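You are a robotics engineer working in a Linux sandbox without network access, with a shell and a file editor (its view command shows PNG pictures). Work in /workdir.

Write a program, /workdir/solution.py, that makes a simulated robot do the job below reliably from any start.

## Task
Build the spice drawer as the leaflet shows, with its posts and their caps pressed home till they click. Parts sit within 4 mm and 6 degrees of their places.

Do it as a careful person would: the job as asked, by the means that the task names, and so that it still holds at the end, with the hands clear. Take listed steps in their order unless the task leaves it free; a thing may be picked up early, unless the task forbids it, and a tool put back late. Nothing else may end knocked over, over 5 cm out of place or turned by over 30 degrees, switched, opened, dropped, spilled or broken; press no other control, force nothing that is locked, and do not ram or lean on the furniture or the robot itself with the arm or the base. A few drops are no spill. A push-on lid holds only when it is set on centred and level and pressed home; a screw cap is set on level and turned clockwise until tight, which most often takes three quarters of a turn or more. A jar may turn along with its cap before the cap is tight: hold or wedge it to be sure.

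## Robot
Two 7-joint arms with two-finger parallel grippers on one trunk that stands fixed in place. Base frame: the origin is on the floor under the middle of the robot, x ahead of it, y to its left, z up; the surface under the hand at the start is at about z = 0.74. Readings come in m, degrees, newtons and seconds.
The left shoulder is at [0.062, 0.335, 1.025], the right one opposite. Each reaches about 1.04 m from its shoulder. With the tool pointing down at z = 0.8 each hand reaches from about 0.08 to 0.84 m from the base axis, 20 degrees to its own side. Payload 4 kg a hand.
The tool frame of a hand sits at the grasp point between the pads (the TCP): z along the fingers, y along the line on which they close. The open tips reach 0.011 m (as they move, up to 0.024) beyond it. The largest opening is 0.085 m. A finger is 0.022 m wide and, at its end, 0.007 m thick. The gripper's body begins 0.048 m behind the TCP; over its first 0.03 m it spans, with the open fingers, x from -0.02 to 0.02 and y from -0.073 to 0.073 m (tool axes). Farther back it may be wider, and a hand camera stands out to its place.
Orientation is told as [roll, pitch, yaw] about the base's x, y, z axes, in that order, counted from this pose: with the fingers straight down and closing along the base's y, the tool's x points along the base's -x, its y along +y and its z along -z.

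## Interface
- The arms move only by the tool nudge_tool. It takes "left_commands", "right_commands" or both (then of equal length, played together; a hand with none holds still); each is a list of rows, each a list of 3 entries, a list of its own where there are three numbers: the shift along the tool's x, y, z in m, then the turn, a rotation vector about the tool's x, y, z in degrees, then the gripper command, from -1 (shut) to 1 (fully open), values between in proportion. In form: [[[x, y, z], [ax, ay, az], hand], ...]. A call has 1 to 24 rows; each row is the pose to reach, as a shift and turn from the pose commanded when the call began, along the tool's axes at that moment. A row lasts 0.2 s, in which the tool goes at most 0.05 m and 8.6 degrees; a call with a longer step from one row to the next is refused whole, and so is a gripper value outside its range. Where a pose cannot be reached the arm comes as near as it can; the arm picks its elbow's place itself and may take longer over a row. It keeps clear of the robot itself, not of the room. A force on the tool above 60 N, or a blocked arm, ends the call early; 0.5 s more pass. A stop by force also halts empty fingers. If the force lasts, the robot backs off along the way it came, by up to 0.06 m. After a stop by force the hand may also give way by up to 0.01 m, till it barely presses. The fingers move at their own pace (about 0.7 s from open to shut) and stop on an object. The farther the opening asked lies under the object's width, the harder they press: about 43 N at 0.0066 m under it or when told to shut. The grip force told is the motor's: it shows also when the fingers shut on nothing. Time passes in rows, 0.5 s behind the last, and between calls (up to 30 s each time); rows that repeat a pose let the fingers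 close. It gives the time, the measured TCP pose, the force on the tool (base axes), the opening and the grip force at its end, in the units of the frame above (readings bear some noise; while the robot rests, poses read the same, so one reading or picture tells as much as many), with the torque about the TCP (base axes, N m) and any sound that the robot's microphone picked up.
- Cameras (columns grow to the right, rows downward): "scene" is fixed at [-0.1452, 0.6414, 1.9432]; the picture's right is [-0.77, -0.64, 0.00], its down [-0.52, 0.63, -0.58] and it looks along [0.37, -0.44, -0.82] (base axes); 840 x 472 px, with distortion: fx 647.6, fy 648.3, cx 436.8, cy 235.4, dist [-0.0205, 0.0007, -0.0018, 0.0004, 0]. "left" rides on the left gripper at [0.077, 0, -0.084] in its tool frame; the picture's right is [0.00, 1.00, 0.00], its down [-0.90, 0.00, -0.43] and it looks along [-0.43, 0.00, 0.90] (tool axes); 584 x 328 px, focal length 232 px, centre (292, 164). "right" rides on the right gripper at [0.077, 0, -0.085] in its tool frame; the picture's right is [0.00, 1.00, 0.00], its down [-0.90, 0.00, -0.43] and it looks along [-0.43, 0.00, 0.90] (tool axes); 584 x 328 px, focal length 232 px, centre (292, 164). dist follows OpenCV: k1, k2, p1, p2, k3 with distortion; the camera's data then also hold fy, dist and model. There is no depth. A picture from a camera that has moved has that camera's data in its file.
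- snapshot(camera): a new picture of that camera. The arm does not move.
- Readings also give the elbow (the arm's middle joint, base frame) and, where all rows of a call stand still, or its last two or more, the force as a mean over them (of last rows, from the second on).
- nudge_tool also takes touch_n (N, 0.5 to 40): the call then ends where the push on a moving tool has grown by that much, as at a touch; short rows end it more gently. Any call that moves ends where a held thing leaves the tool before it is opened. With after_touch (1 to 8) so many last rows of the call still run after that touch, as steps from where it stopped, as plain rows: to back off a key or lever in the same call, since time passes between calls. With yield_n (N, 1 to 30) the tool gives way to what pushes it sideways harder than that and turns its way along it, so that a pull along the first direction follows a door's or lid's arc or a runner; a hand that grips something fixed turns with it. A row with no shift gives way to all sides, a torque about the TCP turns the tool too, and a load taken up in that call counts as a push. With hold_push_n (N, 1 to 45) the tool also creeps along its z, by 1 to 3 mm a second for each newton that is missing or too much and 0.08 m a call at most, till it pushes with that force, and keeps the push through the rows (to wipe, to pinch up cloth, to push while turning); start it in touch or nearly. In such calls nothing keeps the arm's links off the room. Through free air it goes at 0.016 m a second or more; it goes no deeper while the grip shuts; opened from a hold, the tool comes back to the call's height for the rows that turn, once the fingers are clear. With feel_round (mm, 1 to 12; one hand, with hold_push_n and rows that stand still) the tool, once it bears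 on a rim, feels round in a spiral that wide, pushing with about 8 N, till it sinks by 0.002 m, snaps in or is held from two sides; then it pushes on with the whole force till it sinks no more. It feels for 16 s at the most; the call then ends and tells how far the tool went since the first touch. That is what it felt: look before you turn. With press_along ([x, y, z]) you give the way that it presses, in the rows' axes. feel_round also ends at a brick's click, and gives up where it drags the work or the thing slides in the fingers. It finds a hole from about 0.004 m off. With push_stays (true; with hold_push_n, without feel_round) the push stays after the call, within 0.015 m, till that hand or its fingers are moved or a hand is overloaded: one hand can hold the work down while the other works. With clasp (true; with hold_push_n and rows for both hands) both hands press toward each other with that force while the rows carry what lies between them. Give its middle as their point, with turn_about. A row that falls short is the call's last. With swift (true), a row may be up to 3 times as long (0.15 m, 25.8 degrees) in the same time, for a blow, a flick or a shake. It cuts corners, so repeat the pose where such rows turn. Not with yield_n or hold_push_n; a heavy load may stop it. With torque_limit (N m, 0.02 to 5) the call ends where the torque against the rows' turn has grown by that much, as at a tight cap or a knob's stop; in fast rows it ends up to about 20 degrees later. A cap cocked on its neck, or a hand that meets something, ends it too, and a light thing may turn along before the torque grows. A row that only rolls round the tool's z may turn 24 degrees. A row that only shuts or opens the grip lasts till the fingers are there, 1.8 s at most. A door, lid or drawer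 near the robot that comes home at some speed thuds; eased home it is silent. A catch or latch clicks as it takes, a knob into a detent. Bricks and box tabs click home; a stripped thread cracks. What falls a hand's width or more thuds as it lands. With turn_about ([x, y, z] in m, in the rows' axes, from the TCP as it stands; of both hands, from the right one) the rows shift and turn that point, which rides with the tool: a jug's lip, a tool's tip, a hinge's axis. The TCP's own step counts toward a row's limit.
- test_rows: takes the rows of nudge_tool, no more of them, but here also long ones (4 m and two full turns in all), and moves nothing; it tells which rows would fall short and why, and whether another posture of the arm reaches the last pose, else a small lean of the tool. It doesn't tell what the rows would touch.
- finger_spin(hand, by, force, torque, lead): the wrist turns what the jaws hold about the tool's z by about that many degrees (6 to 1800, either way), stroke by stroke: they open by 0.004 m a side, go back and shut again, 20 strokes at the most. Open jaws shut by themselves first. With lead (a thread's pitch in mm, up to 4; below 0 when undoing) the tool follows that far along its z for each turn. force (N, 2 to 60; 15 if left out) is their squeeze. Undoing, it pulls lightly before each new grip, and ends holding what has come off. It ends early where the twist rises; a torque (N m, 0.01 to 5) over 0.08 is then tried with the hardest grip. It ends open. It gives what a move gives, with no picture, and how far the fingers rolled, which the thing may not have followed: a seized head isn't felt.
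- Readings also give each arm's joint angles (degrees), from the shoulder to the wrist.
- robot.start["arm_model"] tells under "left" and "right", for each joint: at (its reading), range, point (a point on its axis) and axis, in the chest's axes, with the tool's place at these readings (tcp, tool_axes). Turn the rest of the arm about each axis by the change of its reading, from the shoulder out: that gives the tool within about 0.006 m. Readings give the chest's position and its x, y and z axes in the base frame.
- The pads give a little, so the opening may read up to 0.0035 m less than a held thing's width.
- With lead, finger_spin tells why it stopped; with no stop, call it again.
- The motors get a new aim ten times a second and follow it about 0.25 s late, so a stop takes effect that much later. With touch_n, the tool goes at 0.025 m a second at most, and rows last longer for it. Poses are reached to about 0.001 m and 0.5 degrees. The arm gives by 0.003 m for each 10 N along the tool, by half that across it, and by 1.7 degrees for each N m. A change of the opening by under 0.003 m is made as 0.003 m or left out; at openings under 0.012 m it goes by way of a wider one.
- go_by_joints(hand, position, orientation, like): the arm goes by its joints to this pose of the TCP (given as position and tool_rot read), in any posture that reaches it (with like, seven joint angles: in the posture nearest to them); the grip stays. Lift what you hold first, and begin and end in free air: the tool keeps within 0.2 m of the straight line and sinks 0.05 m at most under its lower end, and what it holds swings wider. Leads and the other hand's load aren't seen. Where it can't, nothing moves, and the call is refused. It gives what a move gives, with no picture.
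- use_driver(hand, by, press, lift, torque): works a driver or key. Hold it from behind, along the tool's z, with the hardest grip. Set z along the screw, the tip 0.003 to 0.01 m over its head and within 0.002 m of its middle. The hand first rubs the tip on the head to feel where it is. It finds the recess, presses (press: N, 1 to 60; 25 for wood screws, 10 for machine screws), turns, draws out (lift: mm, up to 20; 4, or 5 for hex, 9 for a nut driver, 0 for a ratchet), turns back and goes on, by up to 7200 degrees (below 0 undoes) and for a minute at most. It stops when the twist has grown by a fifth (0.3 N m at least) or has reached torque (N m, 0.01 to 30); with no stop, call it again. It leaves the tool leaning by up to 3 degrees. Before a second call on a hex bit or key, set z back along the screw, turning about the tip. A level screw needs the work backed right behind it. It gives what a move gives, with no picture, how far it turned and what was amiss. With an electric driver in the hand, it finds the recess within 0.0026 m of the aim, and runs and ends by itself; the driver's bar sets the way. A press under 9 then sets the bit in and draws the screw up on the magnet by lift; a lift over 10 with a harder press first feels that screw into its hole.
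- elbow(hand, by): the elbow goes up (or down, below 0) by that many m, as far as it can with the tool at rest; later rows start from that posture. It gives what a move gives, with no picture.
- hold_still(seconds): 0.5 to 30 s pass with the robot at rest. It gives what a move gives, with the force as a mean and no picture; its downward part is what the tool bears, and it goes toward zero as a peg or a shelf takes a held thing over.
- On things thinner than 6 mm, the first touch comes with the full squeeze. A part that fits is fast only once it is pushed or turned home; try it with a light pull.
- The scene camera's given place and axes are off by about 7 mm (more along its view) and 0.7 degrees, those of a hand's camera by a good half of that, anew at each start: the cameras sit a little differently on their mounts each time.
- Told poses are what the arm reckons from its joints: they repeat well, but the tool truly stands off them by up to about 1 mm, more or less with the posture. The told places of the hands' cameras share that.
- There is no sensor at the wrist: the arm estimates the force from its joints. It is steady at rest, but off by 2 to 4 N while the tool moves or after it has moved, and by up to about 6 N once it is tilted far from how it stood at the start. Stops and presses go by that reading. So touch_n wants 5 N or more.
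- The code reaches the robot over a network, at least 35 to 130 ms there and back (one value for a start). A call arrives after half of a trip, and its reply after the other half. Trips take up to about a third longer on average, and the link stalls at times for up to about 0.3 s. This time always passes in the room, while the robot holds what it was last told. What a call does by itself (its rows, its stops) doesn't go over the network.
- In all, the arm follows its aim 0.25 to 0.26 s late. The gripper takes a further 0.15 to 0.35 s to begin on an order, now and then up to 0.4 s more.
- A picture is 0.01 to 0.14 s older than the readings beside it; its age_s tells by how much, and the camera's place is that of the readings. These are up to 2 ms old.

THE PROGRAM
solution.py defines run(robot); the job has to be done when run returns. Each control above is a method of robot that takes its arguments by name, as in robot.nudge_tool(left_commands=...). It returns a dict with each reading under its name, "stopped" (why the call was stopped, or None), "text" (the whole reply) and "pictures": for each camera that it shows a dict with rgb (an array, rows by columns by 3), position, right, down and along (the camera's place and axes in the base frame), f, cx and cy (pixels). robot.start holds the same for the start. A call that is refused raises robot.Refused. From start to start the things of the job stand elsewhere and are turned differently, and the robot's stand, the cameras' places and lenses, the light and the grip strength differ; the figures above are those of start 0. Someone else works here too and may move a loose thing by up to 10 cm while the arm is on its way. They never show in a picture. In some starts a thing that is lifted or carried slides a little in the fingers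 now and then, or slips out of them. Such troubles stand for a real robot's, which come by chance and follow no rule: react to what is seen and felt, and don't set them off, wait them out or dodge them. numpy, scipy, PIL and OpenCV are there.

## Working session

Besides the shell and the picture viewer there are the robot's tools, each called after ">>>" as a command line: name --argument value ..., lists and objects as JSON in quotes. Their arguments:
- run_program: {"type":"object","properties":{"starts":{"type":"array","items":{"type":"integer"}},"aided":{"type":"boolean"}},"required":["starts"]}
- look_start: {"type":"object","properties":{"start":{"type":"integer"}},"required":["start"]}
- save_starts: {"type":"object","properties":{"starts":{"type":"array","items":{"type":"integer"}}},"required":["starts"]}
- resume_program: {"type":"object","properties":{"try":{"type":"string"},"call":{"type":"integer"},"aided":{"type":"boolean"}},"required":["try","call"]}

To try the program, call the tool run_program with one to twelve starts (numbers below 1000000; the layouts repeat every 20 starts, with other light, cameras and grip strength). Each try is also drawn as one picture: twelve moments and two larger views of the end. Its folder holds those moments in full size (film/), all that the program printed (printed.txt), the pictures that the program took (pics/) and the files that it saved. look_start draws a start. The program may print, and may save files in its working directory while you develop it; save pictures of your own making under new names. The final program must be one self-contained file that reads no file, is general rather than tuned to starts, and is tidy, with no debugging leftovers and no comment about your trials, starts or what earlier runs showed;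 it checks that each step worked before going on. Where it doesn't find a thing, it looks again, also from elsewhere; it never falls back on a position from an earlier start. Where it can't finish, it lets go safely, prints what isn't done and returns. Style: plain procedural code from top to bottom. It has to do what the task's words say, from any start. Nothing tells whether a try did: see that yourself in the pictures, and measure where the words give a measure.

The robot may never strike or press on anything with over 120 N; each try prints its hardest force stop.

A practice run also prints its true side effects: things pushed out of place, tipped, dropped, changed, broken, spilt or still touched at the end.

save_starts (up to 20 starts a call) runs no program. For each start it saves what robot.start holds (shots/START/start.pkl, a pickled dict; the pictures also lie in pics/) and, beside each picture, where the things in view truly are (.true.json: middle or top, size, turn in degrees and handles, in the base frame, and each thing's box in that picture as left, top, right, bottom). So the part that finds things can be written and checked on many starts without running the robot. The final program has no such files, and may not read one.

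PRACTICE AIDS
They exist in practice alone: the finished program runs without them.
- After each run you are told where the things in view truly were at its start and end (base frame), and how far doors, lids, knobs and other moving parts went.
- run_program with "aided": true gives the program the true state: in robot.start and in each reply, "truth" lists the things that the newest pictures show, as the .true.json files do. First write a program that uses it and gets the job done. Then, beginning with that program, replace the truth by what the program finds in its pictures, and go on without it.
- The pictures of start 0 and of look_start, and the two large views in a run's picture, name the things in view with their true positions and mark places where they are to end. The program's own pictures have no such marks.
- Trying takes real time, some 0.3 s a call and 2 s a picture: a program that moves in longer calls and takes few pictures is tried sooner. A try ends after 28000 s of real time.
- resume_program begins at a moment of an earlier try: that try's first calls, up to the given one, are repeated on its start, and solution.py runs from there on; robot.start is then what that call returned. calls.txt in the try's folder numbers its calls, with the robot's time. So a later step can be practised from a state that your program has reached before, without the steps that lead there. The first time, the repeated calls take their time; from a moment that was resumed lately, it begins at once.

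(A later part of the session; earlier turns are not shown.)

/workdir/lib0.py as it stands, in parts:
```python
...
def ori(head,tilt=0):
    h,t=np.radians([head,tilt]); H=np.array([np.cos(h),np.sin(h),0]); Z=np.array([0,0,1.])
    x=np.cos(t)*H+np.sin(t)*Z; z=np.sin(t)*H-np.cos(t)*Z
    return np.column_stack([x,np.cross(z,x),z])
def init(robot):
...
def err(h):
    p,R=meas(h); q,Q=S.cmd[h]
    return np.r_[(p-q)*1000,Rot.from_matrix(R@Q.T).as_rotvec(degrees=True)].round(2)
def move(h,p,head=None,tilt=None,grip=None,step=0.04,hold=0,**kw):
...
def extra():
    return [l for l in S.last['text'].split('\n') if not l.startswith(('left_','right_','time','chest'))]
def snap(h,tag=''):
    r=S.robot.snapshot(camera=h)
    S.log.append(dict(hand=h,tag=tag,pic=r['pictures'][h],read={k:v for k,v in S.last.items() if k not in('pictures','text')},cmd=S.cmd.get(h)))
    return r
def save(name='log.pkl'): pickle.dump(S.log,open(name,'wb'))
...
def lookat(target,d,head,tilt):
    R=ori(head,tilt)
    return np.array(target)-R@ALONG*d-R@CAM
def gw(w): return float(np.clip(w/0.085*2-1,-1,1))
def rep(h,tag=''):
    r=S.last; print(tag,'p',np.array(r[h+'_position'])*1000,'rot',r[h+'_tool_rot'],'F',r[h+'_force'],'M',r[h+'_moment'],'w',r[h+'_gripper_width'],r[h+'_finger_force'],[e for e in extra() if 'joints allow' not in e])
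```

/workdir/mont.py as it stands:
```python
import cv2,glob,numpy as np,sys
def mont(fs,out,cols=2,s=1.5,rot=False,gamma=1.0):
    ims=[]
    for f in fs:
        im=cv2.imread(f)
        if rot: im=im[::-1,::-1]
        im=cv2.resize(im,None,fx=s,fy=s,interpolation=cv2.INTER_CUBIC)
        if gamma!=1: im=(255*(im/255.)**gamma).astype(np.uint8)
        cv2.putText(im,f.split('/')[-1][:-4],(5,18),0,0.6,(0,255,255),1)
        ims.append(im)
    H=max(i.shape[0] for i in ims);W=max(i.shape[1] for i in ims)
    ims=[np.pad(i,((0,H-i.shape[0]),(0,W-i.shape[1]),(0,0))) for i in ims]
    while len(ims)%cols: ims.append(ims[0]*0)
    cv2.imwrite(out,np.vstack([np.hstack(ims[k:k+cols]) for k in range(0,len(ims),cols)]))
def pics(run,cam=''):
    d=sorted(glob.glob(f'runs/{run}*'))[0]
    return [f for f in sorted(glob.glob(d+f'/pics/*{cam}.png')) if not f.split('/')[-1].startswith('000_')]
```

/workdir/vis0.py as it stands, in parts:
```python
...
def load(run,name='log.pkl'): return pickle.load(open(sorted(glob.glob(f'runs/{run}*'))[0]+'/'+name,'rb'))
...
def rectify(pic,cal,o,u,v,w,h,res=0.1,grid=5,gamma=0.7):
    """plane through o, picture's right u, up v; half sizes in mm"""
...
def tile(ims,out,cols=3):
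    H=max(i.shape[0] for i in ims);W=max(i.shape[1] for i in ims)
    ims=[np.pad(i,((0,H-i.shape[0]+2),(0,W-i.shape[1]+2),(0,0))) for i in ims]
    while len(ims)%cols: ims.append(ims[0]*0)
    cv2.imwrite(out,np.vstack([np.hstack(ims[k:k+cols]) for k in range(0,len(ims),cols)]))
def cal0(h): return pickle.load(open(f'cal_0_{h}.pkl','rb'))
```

View /workdir/v/a.png

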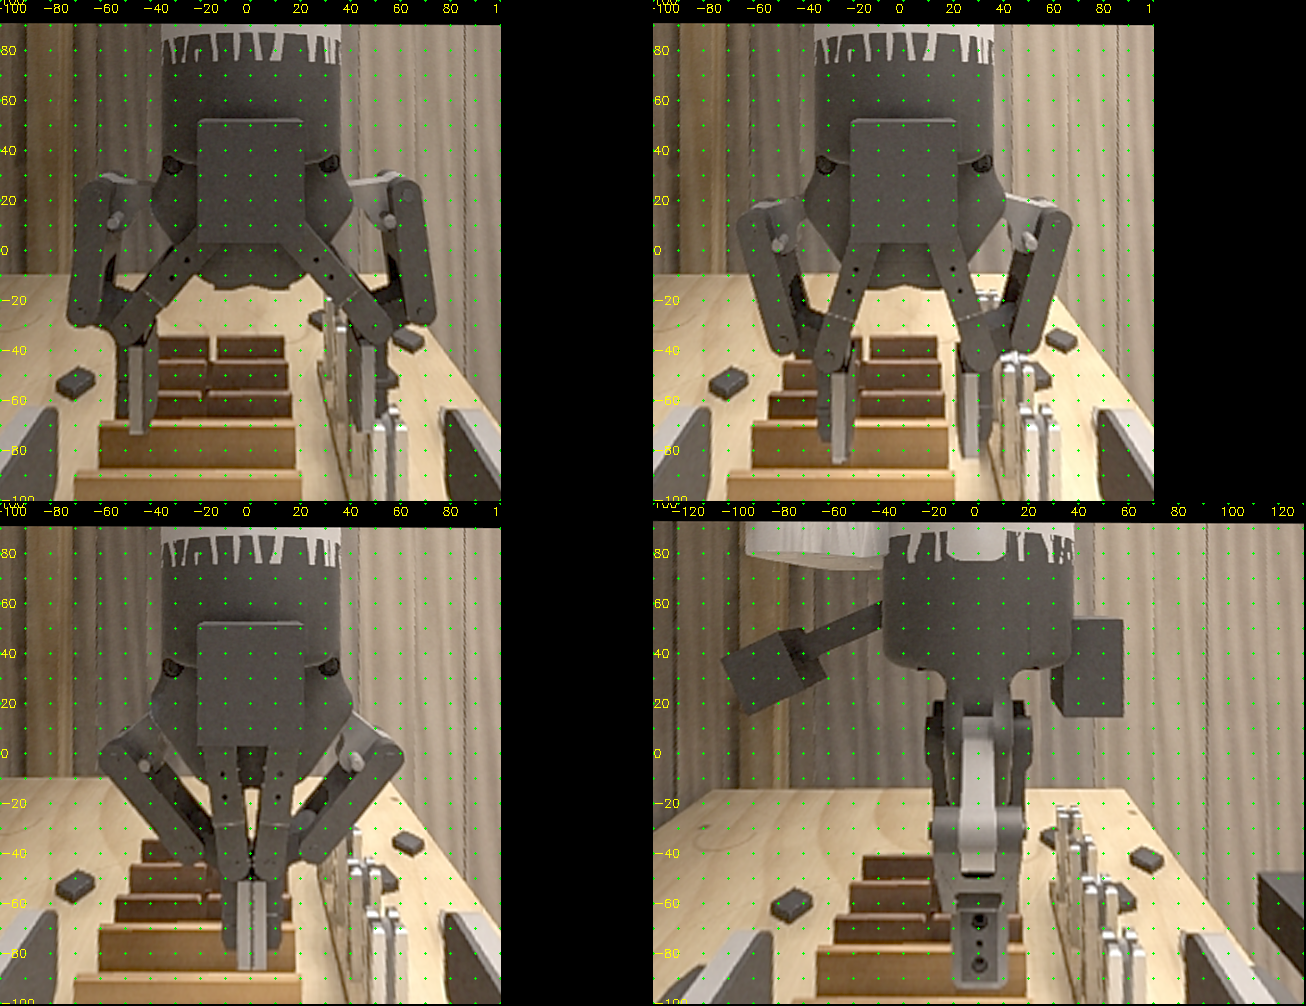

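>>> run_program --starts '[0]'

```text
start 0: the program ran to its end; ended at 58 s after 44 calls; force stops 0; side effects: none; picture: runs/007_start0/film.png
truly, at the start (base frame, m): drawer bottom middle [0.485, 0.0, 0.751], turned -90.0 degrees; drawer front middle [0.465, 0.218, 0.777], turned 0.0 degrees; drawer back middle [0.465, 0.278, 0.777], turned -180.0 degrees; drawer side middle [0.545, -0.215, 0.777], turned 0.0 degrees; long rail middle [0.43, 0.392, 0.747], turned 0.0 degrees; short rail middle [0.323, 0.017, 0.747], turned -99.0 degrees; drawer side middle [0.545, -0.26, 0.777], turned 0.0 degrees; long rail middle [0.444, 0.482, 0.747], turned 179.0 degrees; short rail middle [0.315, -0.273, 0.747], turned 82.0 degrees; short divider middle [0.545, -0.305, 0.773], turned 0.0 degrees; short divider middle [0.545, -0.35, 0.773], turned 0.0 degrees; short divider middle [0.545, -0.395, 0.773], turned 0.0 degrees; long divider middle [0.465, 0.33, 0.773], turned 0.0 degrees; corner post middle [0.405, -0.22, 0.796], turned -90.0 degrees; corner post middle [0.405, -0.28, 0.796], turned -90.0 degrees; corner post middle [0.405, -0.34, 0.796], turned -90.0 degrees
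truly, at the end (base frame, m): drawer bottom middle [0.485, 0.0, 0.751], turned -90.0 degrees; drawer front middle [0.465, 0.218, 0.777], turned 0.0 degrees; drawer back middle [0.465, 0.278, 0.777], turned -180.0 degrees; drawer side middle [0.545, -0.215, 0.777], turned 0.0 degrees; long rail middle [0.43, 0.392, 0.747], turned 0.0 degrees; short rail middle [0.323, 0.017, 0.747], turned -99.0 degrees; drawer side middle [0.545, -0.26, 0.777], turned 0.0 degrees; long rail middle [0.444, 0.482, 0.747], turned 179.0 degrees; short rail middle [0.315, -0.273, 0.747], turned 82.0 degrees; short divider middle [0.545, -0.305, 0.773], turned 0.0 degrees; short divider middle [0.545, -0.35, 0.773], turned 0.0 degrees; short divider middle [0.545, -0.395, 0.773], turned 0.0 degrees; long divider middle [0.465, 0.33, 0.773], turned 0.0 degrees; corner post middle [0.571, -0.136, 0.799], turned -90.0 degrees; corner post middle [0.405, -0.28, 0.796], turned -90.0 degrees; corner post middle [0.405, -0.34, 0.796], turned -90.0 degrees
  0. ]
press p [ 571.3 -135.6  844.3] rot [-0.1, 30.1, 180.0] F [-3.7, -2.9, 7.2] M [0.12, -0.31, 0.18] w 0.0239 42.0 []
[ 0.2  -0.3   3.9   0.09 -0.1   0.05]
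press p [ 571.4 -135.6  844.3] rot [-0.1, 30.0, 180.0] F [-4.5, -2.5, 11.2] M [0.09, -0.17, 0.13] w 0.0239 42.8 []
[ 0.3  -0.3   5.9   0.09  0.    0.05]
press p [ 571.2 -135.5  844.3] rot [0.0, 30.1, 179.9] F [-4.7, -3.1, 13.0] M [0.0, -0.21, 0.14] w 0.0239 42.3 []
[ 0.1 -0.2  7.9 -0.  -0.1 -0.1]
press p [ 571.6 -135.8  844.1] rot [-0.2, 30.3, 179.9] F [-4.4, -0.9, 16.3] M [-0.16, -0.31, 0.06] w 0.0239 42.6 []
[ 0.5  -0.5   9.7   0.17 -0.3   0.  ]
press p [ 572.3 -135.9  843.9] rot [-0.3, 30.4, 179.8] F [-3.8, -1.0, 19.5] M [-0.21, -0.17, 0.1] w 0.0239 42.5 []
[ 1.2  -0.6  11.5   0.26 -0.4  -0.05]
press p [ 573.2 -136.1  843.6] rot [-0.4, 30.6, 179.7] F [-3.8, -2.0, 22.5] M [-0.04, -0.21, 0.14] w 0.0239 42.5 []
[ 2.1  -0.8  13.2   0.34 -0.6  -0.1 ]
press p [ 571.1 -135.9  842.1] rot [-0.1, 31.2, 179.9] F [-10.1, -3.3, 27.5] M [-0.07, -0.41, 0.27] w 0.0239 42.6 ['heard: snap']
[ 0.   -0.6  13.7   0.09 -1.2  -0.05]
relax p [ 571.2 -135.9  842.2] rot [0.0, 30.7, 179.9] F [0.0, -1.6, -1.0] M [0.12, -0.68, 0.12] w 0.0239 43.1 []
open p [ 570.7 -136.6  842.5] rot [-0.1, 30.0, 179.9] F [-1.4, -1.7, -0.5] M [-0.04, -0.42, 0.05] w 0.0452 0.1 []
SHORT [ -0.1    0.4  149.6   -0.35   0.1   -0.2 ] ['right hand out of reach, approached as far as the arm can: row 1 (row 1: joint 1, 7 at its end (1 is at the shoulder); short by 0.038 m and 0.0 degrees)', "right joints allow a turn about the tool's z of: [360.0, 0.0]"]
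 p [ 292.6 -479.4  929.7] rot [-0.8, -0.2, -49.2] F [-0.5, -1.5, 0.5] M [0.26, -0.1, -0.13] w 0.0499 0.2 ['right hand out of reach, approached as far as the arm can: row 1 (row 1: joint 1, 7 at its end (1 is at the shoulder); short by 0.025 m and 1.0 degrees)']
SHORT [  0.1    2.2  164.8   -0.67   0.47  -0.2 ] ["right joints allow a turn about the tool's z of: [360.0, 0.0]"]
grip p [ 292.6 -479.3  929.8] rot [-0.8, -0.2, -49.2] F [-0.5, -1.2, 0.6] M [0.24, -0.12, -0.13] w 0.0 32.7 []
 p [ 292.3 -481.3  990. ] rot [0.1, -0.3, -49.2] F [-2.0, -1.2, -0.2] M [0.28, -0.44, -0.21] w 0.0 33.0 []
 p [ 500.4  -29.8 1039.7] rot [0.1, 79.8, -89.9] F [-0.2, 1.3, 0.2] M [-0.03, -0.31, -0.01] w 0.0 32.9 []
 p [ 500.5   -0.4 1039.7] rot [177.1, 85.0, 87.0] F [-0.9, 2.2, -0.6] M [0.23, -0.05, -0.2] w 0.0 32.9 []
 p [ 500.1  -19.5 1040.3] rot [0.1, 0.3, -149.9] F [-0.1, -0.5, -0.5] M [0.02, -0.15, -0.28] w 0.0 33.1 []
```

```bash
cd /workdir; cat > kin0.py <<'EOF'
from vis0 import *
st=pickle.load(open('shots/0/start.pkl','rb'))
R0=np.diag([-1.,1,-1])
SG={'left':np.array([-1,1,1,1,1,1,1]),'right':np.array([1,1,-1,1,-1,1,-1])}
for h in SG:
    m=st['arm_model'][h]; q=np.array(m['at'])*SG[h]; P=np.array(m['point'])
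    R=Rot.from_euler('ZYZ',q[:3],degrees=True)*Rot.from_euler('Y',q[3],degrees=True)*Rot.from_euler('ZYZ',q[4:],degrees=True)
    print(h,(R.as_matrix().T@np.array(m['tool_axes']).T).round(3), np.linalg.norm(P[3]-P[1]),np.linalg.norm(P[5]-P[3]),np.linalg.norm(m['tcp']-P[5]))
for e in load('005')+load('007'):
    h=e['hand']; r=e['read']
    S=np.array([0.06,0.33 if h=='left' else -0.33,1.025]); R=Rot.from_euler('xyz',r[h+'_tool_rot'],degrees=True).as_matrix()@R0
    W=np.array(r[h+'_position'])-0.3095*R[:,2]; a=(W-S); d=np.linalg.norm(a); a/=d
    up=np.array([0,0,1])-a*a[2]; up/=np.linalg.norm(up); out=np.cross(up,a)*(1 if h=='left' else -1)
    E=np.array(r[h+'_elbow'])-S
    print(h[0],'d %.2f sw %.0f'%(d,np.degrees(np.arctan2(E@out,E@up))),np.round(r[h+'_joint angles']).astype(int),end=' | ')
EOF
python3 kin0.py; python3 -c "
from vis0 import *
L=load('007'); c=cal0('left'); cr=cal0('right')
e=[e for e in L if e['tag']=='post side'][0]; p=np.array(e['read']['right_position'])
a=rectify(e['pic'],c,p+[0,0.012,-0.044],[-1,0,0],[0,0,1],30,65,0.2,5,0.6)
b=rectify(e['pic'],c,p+[0,0.006,-0.088],[-1,0,0],[0,0,1],20,20,0.08,2,0.6)
o=[e['pic']['rgb'][:,:,::-1] for e in L if e['tag'] in('over hole','placed')]
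tile([a,b,np.vstack(o[1:3])],'v/a.png',3)"
```

```text
left [[-1. -0.  0.]
 [ 0. -1. -0.]
 [ 0. -0.  1.]] 0.42076060889774364 0.31442348830836414 0.30950008077543373
right [[-1. -0.  0.]
 [ 0. -1. -0.]
 [ 0. -0.  1.]] 0.4208744349565557 0.3144616987806305 0.30950001615508843
r d 0.55 sw 48 [  7  50 -65  84  45  76 105] | r d 0.57 sw 40 [ 15  48 -54  77  38  74  65] | r d 0.62 sw 33 [ 22  46 -42  66  30  78  29] | r d 0.48 sw 42 [-22  43 -64  98  17  44  51] | r d 0.38 sw 10 [ 13  20 -25 119  14  14  -3] | r d 0.42 sw -15 [ 79  29  33 112  19  25 -69] | r d 0.36 sw -25 [ 100   38   45  124   65   16 -128] | r d 0.59 sw 15 [ 26  43 -18  73  14  66 -45] | r d 0.57 sw 1 [ 47  37   0  80  17  65 -99] | r d 0.54 sw -1 [ 59  48   3  87  42  35 -89] | r d 0.36 sw -18 [ 59  37  33 124  60  -2 -96] | r d 0.25 sw -31 [ 99  38  56 145  41 -10 -97] | r d 0.47 sw -14 [ 89  43  22 103  28  31 -98] | r d 0.49 sw 65 [ -8  68 -74  96  63  44  12] | r d 0.43 sw 73 [-42  71 -83 108  58  52  34] | l d 0.55 sw 39 [ 11  44 -54  84  37  71 110] | l d 0.57 sw 31 [ 19  43 -42  78  29  70  72] | l d 0.62 sw 24 [ 27  43 -30  66  21  75  34] | l d 0.48 sw 32 [-16  37 -52  98   3  43  62] | l d 0.38 sw 7 [ 20  19 -17 119   0  14  10] | l d 0.42 sw -22 [ 86  32  43 113   4  23 -54] | l d 0.36 sw -22 [  98   36   40  124   71   20 -134] | l d 0.59 sw 16 [ 26  43 -20  73  15  66 -46] | l d 0.57 sw 2 [  46   37   -1   80   17   65 -100] | l d 0.54 sw 1 [ 57  48   0  87  44  36 -91] | l d 0.36 sw -19 [ 60  37  34 124  62  -2 -98] | l d 0.25 sw -32 [100  39  57 145  44 -11 -99] | l d 0.47 sw -13 [ 89  43  21 103  30  31 -98] | l d 0.49 sw 65 [ -8  68 -74  96  62  44  12] | l d 0.43 sw 73 [-42  71 -83 108  58  52  34] | l d 0.45 sw 15 [-21  53 -18 106 -75  81 155] | r d 0.48 sw -56 [-87 -41 -88  98 -43  55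   4] | r d 0.43 sw -43 [-112  -44 -113  109  -64   34   32] | r d 0.42 sw -41 [-115  -46 -119  111  -73   28   39] | r d 0.41 sw -40 [-117  -47 -122  112  -78   27   44] | r d 0.42 sw -43 [-113  -45 -115  110  -69   32   35] | r d 0.36 sw -9 [-175   -7 -134  123   -6   52  175] | r d 0.35 sw -9 [-175   -8 -134  124   -6   50  176] | l d 0.45 sw 15 [-21  53 -18 106 -75  81 155] | l d 0.45 sw 15 [-21  53 -18 106 -75  81 155] | l d 0.45 sw 15 [-21  53 -18 106 -75  81 155] | r d 0.63 sw -56 [-117  -46 -106   62  -45   98   26] | 
```

View /workdir/v/a.png

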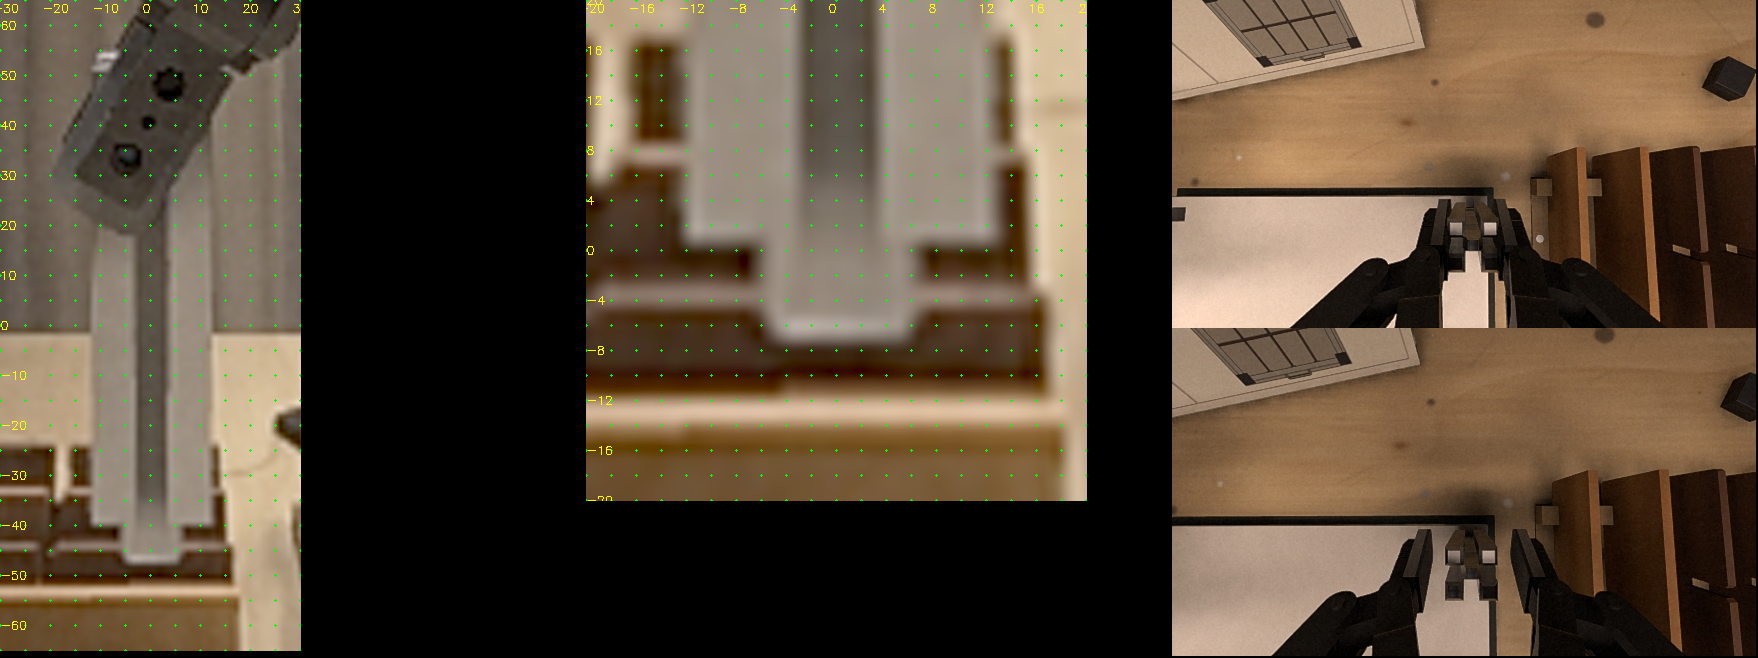

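```bash
cd /workdir; cat >> lib0.py <<'EOF'
SIGNS={'left':np.array([-1,1,1,1,1,1,1]),'right':np.array([1,1,-1,1,-1,1,-1])}
LO=np.array([-150,5,-150,14,-150,15,-160]); HI=np.array([150,115,150,141,150,110,160])
def postures(hand,p,R):
    side=1 if hand=='left' else -1
    Sh=np.array([0.06,0.33*side,1.025]); a=p-0.3095*R[:,2]-Sh; d=np.linalg.norm(a); a=a/d
    if not 0.25<d<0.73: return None
    al=(0.4208**2-0.3144**2+d*d)/(2*d); rad=np.sqrt(0.4208**2-al*al)
    up=np.array([0,0,1])-a*a[2]; up/=np.linalg.norm(up); out=np.cross(up,a)*side
    sw=np.radians(np.arange(-20,81,10))
    E=al*a+rad*(np.outer(np.cos(sw),up)+np.outer(np.sin(sw),out))
    u=E/0.4208; f=(d*a-E)/0.3144; y=np.cross(u,f); y/=np.linalg.norm(y,axis=1)[:,None]
    A=Rot.from_matrix(np.stack([np.cross(y,u),y,u],2)); B=Rot.from_matrix(np.stack([np.cross(y,f),y,f],2))
    q=np.c_[A.as_euler('ZYZ',degrees=True),np.degrees(np.arccos((u*f).sum(1))),(B.inv()*Rot.from_matrix(R@np.diag([-1,-1,1]))).as_euler('ZYZ',degrees=True)]
    cost=((np.degrees(sw)-25)/60)**2+((np.maximum(0,np.maximum(LO+15-q,q-HI+15))/15)**2).sum(1)
    return q*SIGNS[hand],cost
def jump(h,p,head,tilt,n=1):
    p0,Ra=S.cmd[h]; h0,t0=S.ht[h]; p=np.array(p,float)
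    for k in range(1,n+1):
        R=ori(h0+(head-h0)*k/n,t0+(tilt-t0)*k/n); pk=p0+(p-p0)*k/n
        q,c=postures(h,pk,R); q=q[c.argmin()]
        t=S.last['time']
        try: S.last=S.robot.go_by_joints(hand=h,position=pk.tolist(),orientation=Rot.from_matrix(R@R0).as_euler('xyz',degrees=True).tolist(),like=q.tolist())
        except S.robot.Refused as e: print('REFUSED',e); return
        S.cmd[h]=(pk,R)
        print('jump %.1fs'%(S.last['time']-t),err(h),q.round(0),(np.array(S.last[h+'_joint angles'])-q).round(0),'%.1f'%c.min(),[e for e in extra() if 'joints allow' not in e])
    S.ht[h]=(head,tilt)
EOF
cat > ex1.py <<'EOF'
def run(robot):
    init(robot)
    h='right'; o='left'
    jump(o,[0.45,0.3,1.0],-90,0)
    c=np.array([0.2925,-0.4815,0.74])
    jump(h,c+[0,0,0.2],131,0)
    move(h,c+[0,0,0.05],grip=gw(0.05)); snap(h,'cap')
    move(h,c+[0,0,0.025],touch_n=8); rep(h)
    move(h,S.cmd[h][0],grip=-1); rep(h,'grip'); snap(h,'cap held')
    move(h,c+[0,0,0.25]); rep(h)
    jump(o,lookat([0.5,-0.05,0.97],0.25,-90,90),-90,90)
    jump(h,[0.5,-0.03,1.04],90,80,3); rep(h); snap(o,'cap under')
    move(h,[0.5,0.02,1.04],90,75); rep(h); snap(o,'cap under')
    move(h,[0.5,0.02,1.04],0,0); rep(h); snap(o,'cap side'); snap(h,'cap own')
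    jump(h,[0.4,-0.35,1.0],90,0)
    h='left'
    jump(h,[0.465,0.3,0.95],-90,0,2)
    def view(p,hd,t):
        jump(h,[p[0],p[1],0.93],hd,t); move(h,p); snap(h,'v'); move(h,[p[0],p[1],0.93])
    view([0.465,0.33,0.845],-90,0)
    view([0.465,0.28,0.845],-90,0)
    view([0.465,0.25,0.845],-90,25)
    view([0.465,0.25,0.845],0,25)
    view([0.465,0.41,0.83],-90,45)
    view([0.54,0.392,0.79],0,25)
    view([0.56,0.46,0.79],-90,30)
    view([0.465,0.13,0.83],-270+30,0)
    save()
EOF
cat lib0.py ex1.py > solution.py
```

```text
(no output)
```

>>> run_program --starts '[0]'

```text
start 0: the program ran to its end; ended at 125 s after 53 calls; force stops 0; side effects: sd cap3 is still touched; picture: runs/008_start0/film.png
truly, at the start (base frame, m): drawer bottom middle [0.485, 0.0, 0.751], turned -90.0 degrees; drawer front middle [0.465, 0.218, 0.777], turned 0.0 degrees; drawer back middle [0.465, 0.278, 0.777], turned -180.0 degrees; drawer side middle [0.545, -0.215, 0.777], turned 0.0 degrees; long rail middle [0.43, 0.392, 0.747], turned 0.0 degrees; short rail middle [0.323, 0.017, 0.747], turned -99.0 degrees; drawer side middle [0.545, -0.26, 0.777], turned 0.0 degrees; long rail middle [0.444, 0.482, 0.747], turned 179.0 degrees; short rail middle [0.315, -0.273, 0.747], turned 82.0 degrees; short divider middle [0.545, -0.305, 0.773], turned 0.0 degrees; short divider middle [0.545, -0.35, 0.773], turned 0.0 degrees; short divider middle [0.545, -0.395, 0.773], turned 0.0 degrees; long divider middle [0.465, 0.33, 0.773], turned 0.0 degrees; corner post middle [0.405, -0.22, 0.796], turned -90.0 degrees; corner post middle [0.405, -0.28, 0.796], turned -90.0 degrees; corner post middle [0.405, -0.34, 0.796], turned -90.0 degrees
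truly, at the end (base frame, m): drawer bottom middle [0.485, 0.0, 0.751], turned -90.0 degrees; drawer front middle [0.465, 0.218, 0.777], turned 0.0 degrees; drawer back middle [0.465, 0.278, 0.777], turned -180.0 degrees; drawer side middle [0.545, -0.215, 0.777], turned 0.0 degrees; long rail middle [0.43, 0.392, 0.747], turned 0.0 degrees; short rail middle [0.323, 0.017, 0.747], turned -99.0 degrees; drawer side middle [0.545, -0.26, 0.777], turned 0.0 degrees; long rail middle [0.444, 0.482, 0.747], turned 179.0 degrees; short rail middle [0.315, -0.273, 0.747], turned 82.0 degrees; short divider middle [0.545, -0.305, 0.773], turned 0.0 degrees; short divider middle [0.545, -0.35, 0.773], turned 0.0 degrees; short divider middle [0.545, -0.395, 0.773], turned 0.0 degrees; long divider middle [0.465, 0.33, 0.773], turned 0.0 degrees; corner post middle [0.405, -0.22, 0.796], turned -90.0 degrees; corner post middle [0.405, -0.28, 0.796], turned -90.0 degrees; corner post middle [0.405, -0.34, 0.796], turned -90.0 degrees
2] M [0.29, -0.21, -0.2] w 0.0307 43.2 []
 p [ 292.  -481.   990.1] rot [0.0, 0.0, -48.7] F [-0.5, -0.4, -0.7] M [-0.14, -0.05, -0.22] w 0.0307 42.6 []
jump 5.2s [-0.3  -0.1  -0.23  0.01 -0.2   0.2 ] [-39.  62. -47. 107. -61.  59. 146.] [ 0.  2. -0. -1.  1. -1.  0.] 0.1 []
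jump 2.7s [ 0.23  0.3   0.03 -0.19  0.    0.21] [-66.  27. -67. 103.   1.  78. 115.] [ 2.  2.  1. -2.  1.  0. -0.] 0.0 []
jump 2.2s [-0.03 -0.1  -0.03 -0.1  -0.15  0.07] [-46.  36. -52. 101. -27.  69. 113.] [ 1.  1.  0. -1.  1. -0. -0.] 0.0 []
jump 2.9s [ 0.1  -0.   -0.4   0.   -0.1  -0.19] [-28.  46. -43. 107. -68.  56. 138.] [-0.  2. -1. -1.  1. -1.  0.] 0.0 []
 p [ 500.1  -30.  1039.6] rot [0.6, 80.0, -89.6] F [0.0, 1.6, -0.8] M [0.23, -0.24, -0.12] w 0.0307 43.0 []
 p [ 500.5   20.2 1040.4] rot [-1.0, 75.1, -90.8] F [-0.4, 1.6, -0.4] M [0.21, -0.17, -0.11] w 0.0307 42.7 []
 p [ 499.8   20.1 1039.9] rot [0.1, 0.1, -179.8] F [-2.3, -0.2, -0.6] M [0.15, -0.48, -0.27] w 0.0307 42.8 []
jump 8.4s [ 0.  -0.3  0.2 -0.   0.1  0. ] [-64.  23. -82. 107.  24.  71.  65.] [ 4.  1.  4. -2.  1. -0.  1.] 0.0 []
jump 3.0s [ 0.4   0.1  -0.16 -0.    0.07  0.23] [-45.  36. -52. 103. -22.  54. 103.] [ 1.  1.  1. -1.  1. -0. -0.] 0.0 []
jump 3.3s [ 0.2  0.1  0.3 -0.2 -0.1  0. ] [-37.  30. -61. 102.  28.  65.  57.] [ 1.  1.  1. -1.  1. -0.  0.] 0.0 []
jump 1.0s [-0.2  0.6  0.1 -0.3  0.  -0.1] [-40.  31. -59. 104.  30.  62.  60.] [ 1.  2.  1. -1.  1.  0.  0.] 0.0 []
jump 1.2s [-0.2 -0.7  0.1  0.   0.  -0. ] [-33.  31. -59. 104.  30.  62.  53.] [ 2.  1.  2. -1.  1. -0.  0.] 0.0 []
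jump 2.3s [-0.6   0.1  -0.1   0.1   0.09  0.06] [-45.  33. -56. 106.   3.  51.  83.] [ 1.  1.  1. -1.  1.  0.  0.] 0.0 []
jump 8.7s [-0.1   0.4  -0.1  -0.09  0.1  -0.04] [-43.  25. -78. 127.  64.  41. -77.] [ 3. -0.  6. -1. -1. -2.  2.] 0.0 []
jump 10.5s [-0.4   0.2   0.2  -0.    0.14  0.16] [-62.  46. -43.  92. -12.  72. 119.] [-0.  1. -1. -1.  1. -0. -1.] 0.0 []
jump 8.6s [ 0.   -0.1   0.2   0.18 -0.1  -0.22] [-56.  30. -64. 116.  52.  34. -39.] [ 3.  0.  4. -1. -1. -1.  2.] 0.0 []
jump 8.0s [ 0.5  -0.5   0.4   0.1   0.09 -0.05] [-49.  49. -40.  71.   0.  78. 108.] [ 1.  1.  0. -1.  1.  0. -0.] 0.0 []
jump 13.5s [-0.2   0.3  -0.2  -0.17 -0.1  -0.2 ] [  26.   26.    0.   96.    0.   59. -146.] [ 1. -0.  2.  0. -1. -0.  1.] 0.2 []
```

```bash
cd /workdir; python3 -c "
from mont import *
f=pics('008'); print(len(f))
mont(f[1:5]+f[6:],'v/a.png',cols=3,s=1,gamma=0.6)"; cat runs/008*/printed.txt | head -14|cut -c1-220
```

```text
14
jump 4.9s [ 0.1 -0.3 -0.5  0.   0.1 -0. ] [-43.  26. -68.  99.  25.  73.  59.] [ 3.  1.  3. -2.  0. -0.  1.] 0.0 []
jump 2.9s [ 0.1  -0.4   0.3   0.07 -0.08  0.2 ] [-103.   23.  -90.  124.   27.   59.  129.] [ 4.  2.  4. -2.  3.  0. -0.] 0.0 []
 p [ 292.4 -481.4  764.7] rot [0.1, 0.0, -48.7] F [-0.4, -1.4, -0.5] M [0.26, -0.2, -0.2] w 0.0504 0.0 []
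grip p [ 292.3 -481.4  765. ] rot [0.1, 0.0, -48.7] F [-0.5, -1.6, -0.2] M [0.29, -0.21, -0.2] w 0.0307 43.2 []
 p [ 292.  -481.   990.1] rot [0.0, 0.0, -48.7] F [-0.5, -0.4, -0.7] M [-0.14, -0.05, -0.22] w 0.0307 42.6 []
jump 5.2s [-0.3  -0.1  -0.23  0.01 -0.2   0.2 ] [-39.  62. -47. 107. -61.  59. 146.] [ 0.  2. -0. -1.  1. -1.  0.] 0.1 []
jump 2.7s [ 0.23  0.3   0.03 -0.19  0.    0.21] [-66.  27. -67. 103.   1.  78. 115.] [ 2.  2.  1. -2.  1.  0. -0.] 0.0 []
jump 2.2s [-0.03 -0.1  -0.03 -0.1  -0.15  0.07] [-46.  36. -52. 101. -27.  69. 113.] [ 1.  1.  0. -1.  1. -0. -0.] 0.0 []
jump 2.9s [ 0.1  -0.   -0.4   0.   -0.1  -0.19] [-28.  46. -43. 107. -68.  56. 138.] [-0.  2. -1. -1.  1. -1.  0.] 0.0 []
 p [ 500.1  -30.  1039.6] rot [0.6, 80.0, -89.6] F [0.0, 1.6, -0.8] M [0.23, -0.24, -0.12] w 0.0307 43.0 []
 p [ 500.5   20.2 1040.4] rot [-1.0, 75.1, -90.8] F [-0.4, 1.6, -0.4] M [0.21, -0.17, -0.11] w 0.0307 42.7 []
 p [ 499.8   20.1 1039.9] rot [0.1, 0.1, -179.8] F [-2.3, -0.2, -0.6] M [0.15, -0.48, -0.27] w 0.0307 42.8 []
```

View /workdir/v/a.png

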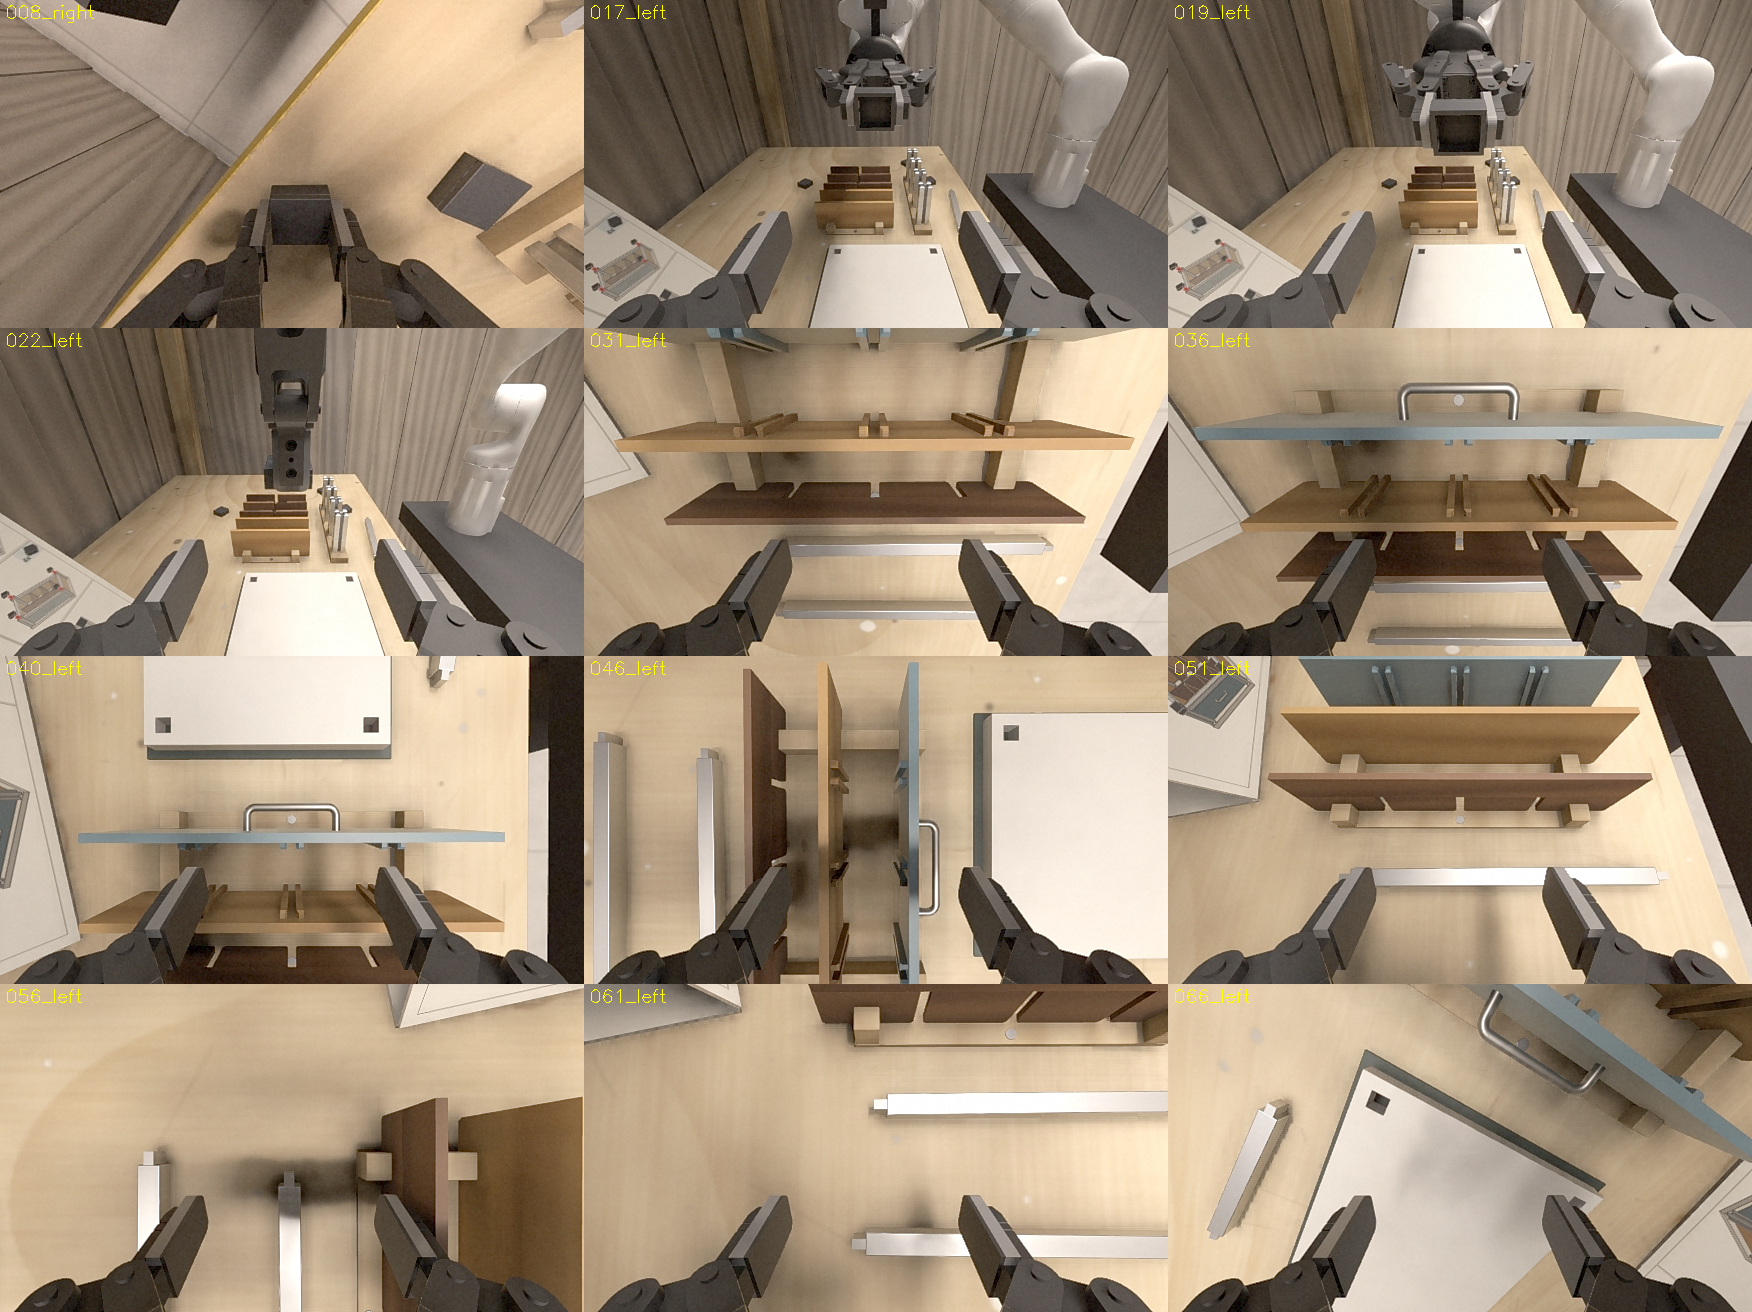

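```bash
cd /workdir; python3 -c "
from vis0 import *
L=load('008'); c=cal0('left'); cr=cal0('right')
v=[e['pic'] for e in L if e['tag']=='v']
X,Y,Z=np.eye(3)
e=[e for e in L if e['tag']=='cap side'][0]; p=np.array(e['read']['right_position'])
ims=[rectify(v[0],c,[0.465+0.03,0.278,0.802],X,Y,50,14,0.09,2),
 rectify(v[1],c,[0.465+0.03,0.270,0.777],X,Z,50,36,0.18,4),
 rectify(v[6],c,[0.465+0.03,0.3325,0.773],X,Z,50,32,0.18,4),
 rectify(v[6],c,[0.43+0.12,0.392,0.754],X,Y,20,12,0.09,2),
 rectify(e['pic'],c,p+[0,0.0155,-0.025],-X,Z,24,20,0.12,2,0.5),
 rectify(v[1],c,[0.465,0.20,0.777],X,Y,50,20,0.18,4)]
cv2.imwrite('v/a.png',np.vstack([np.pad(i,((0,0),(0,1120-i.shape[1]),(0,0))) for i in [ims[0],np.hstack([ims[1][:356],ims[2][:356]]),np.hstack([ims[3][:267],ims[4][50:317]]),ims[5]]]))"
```

```text
(no output)
```

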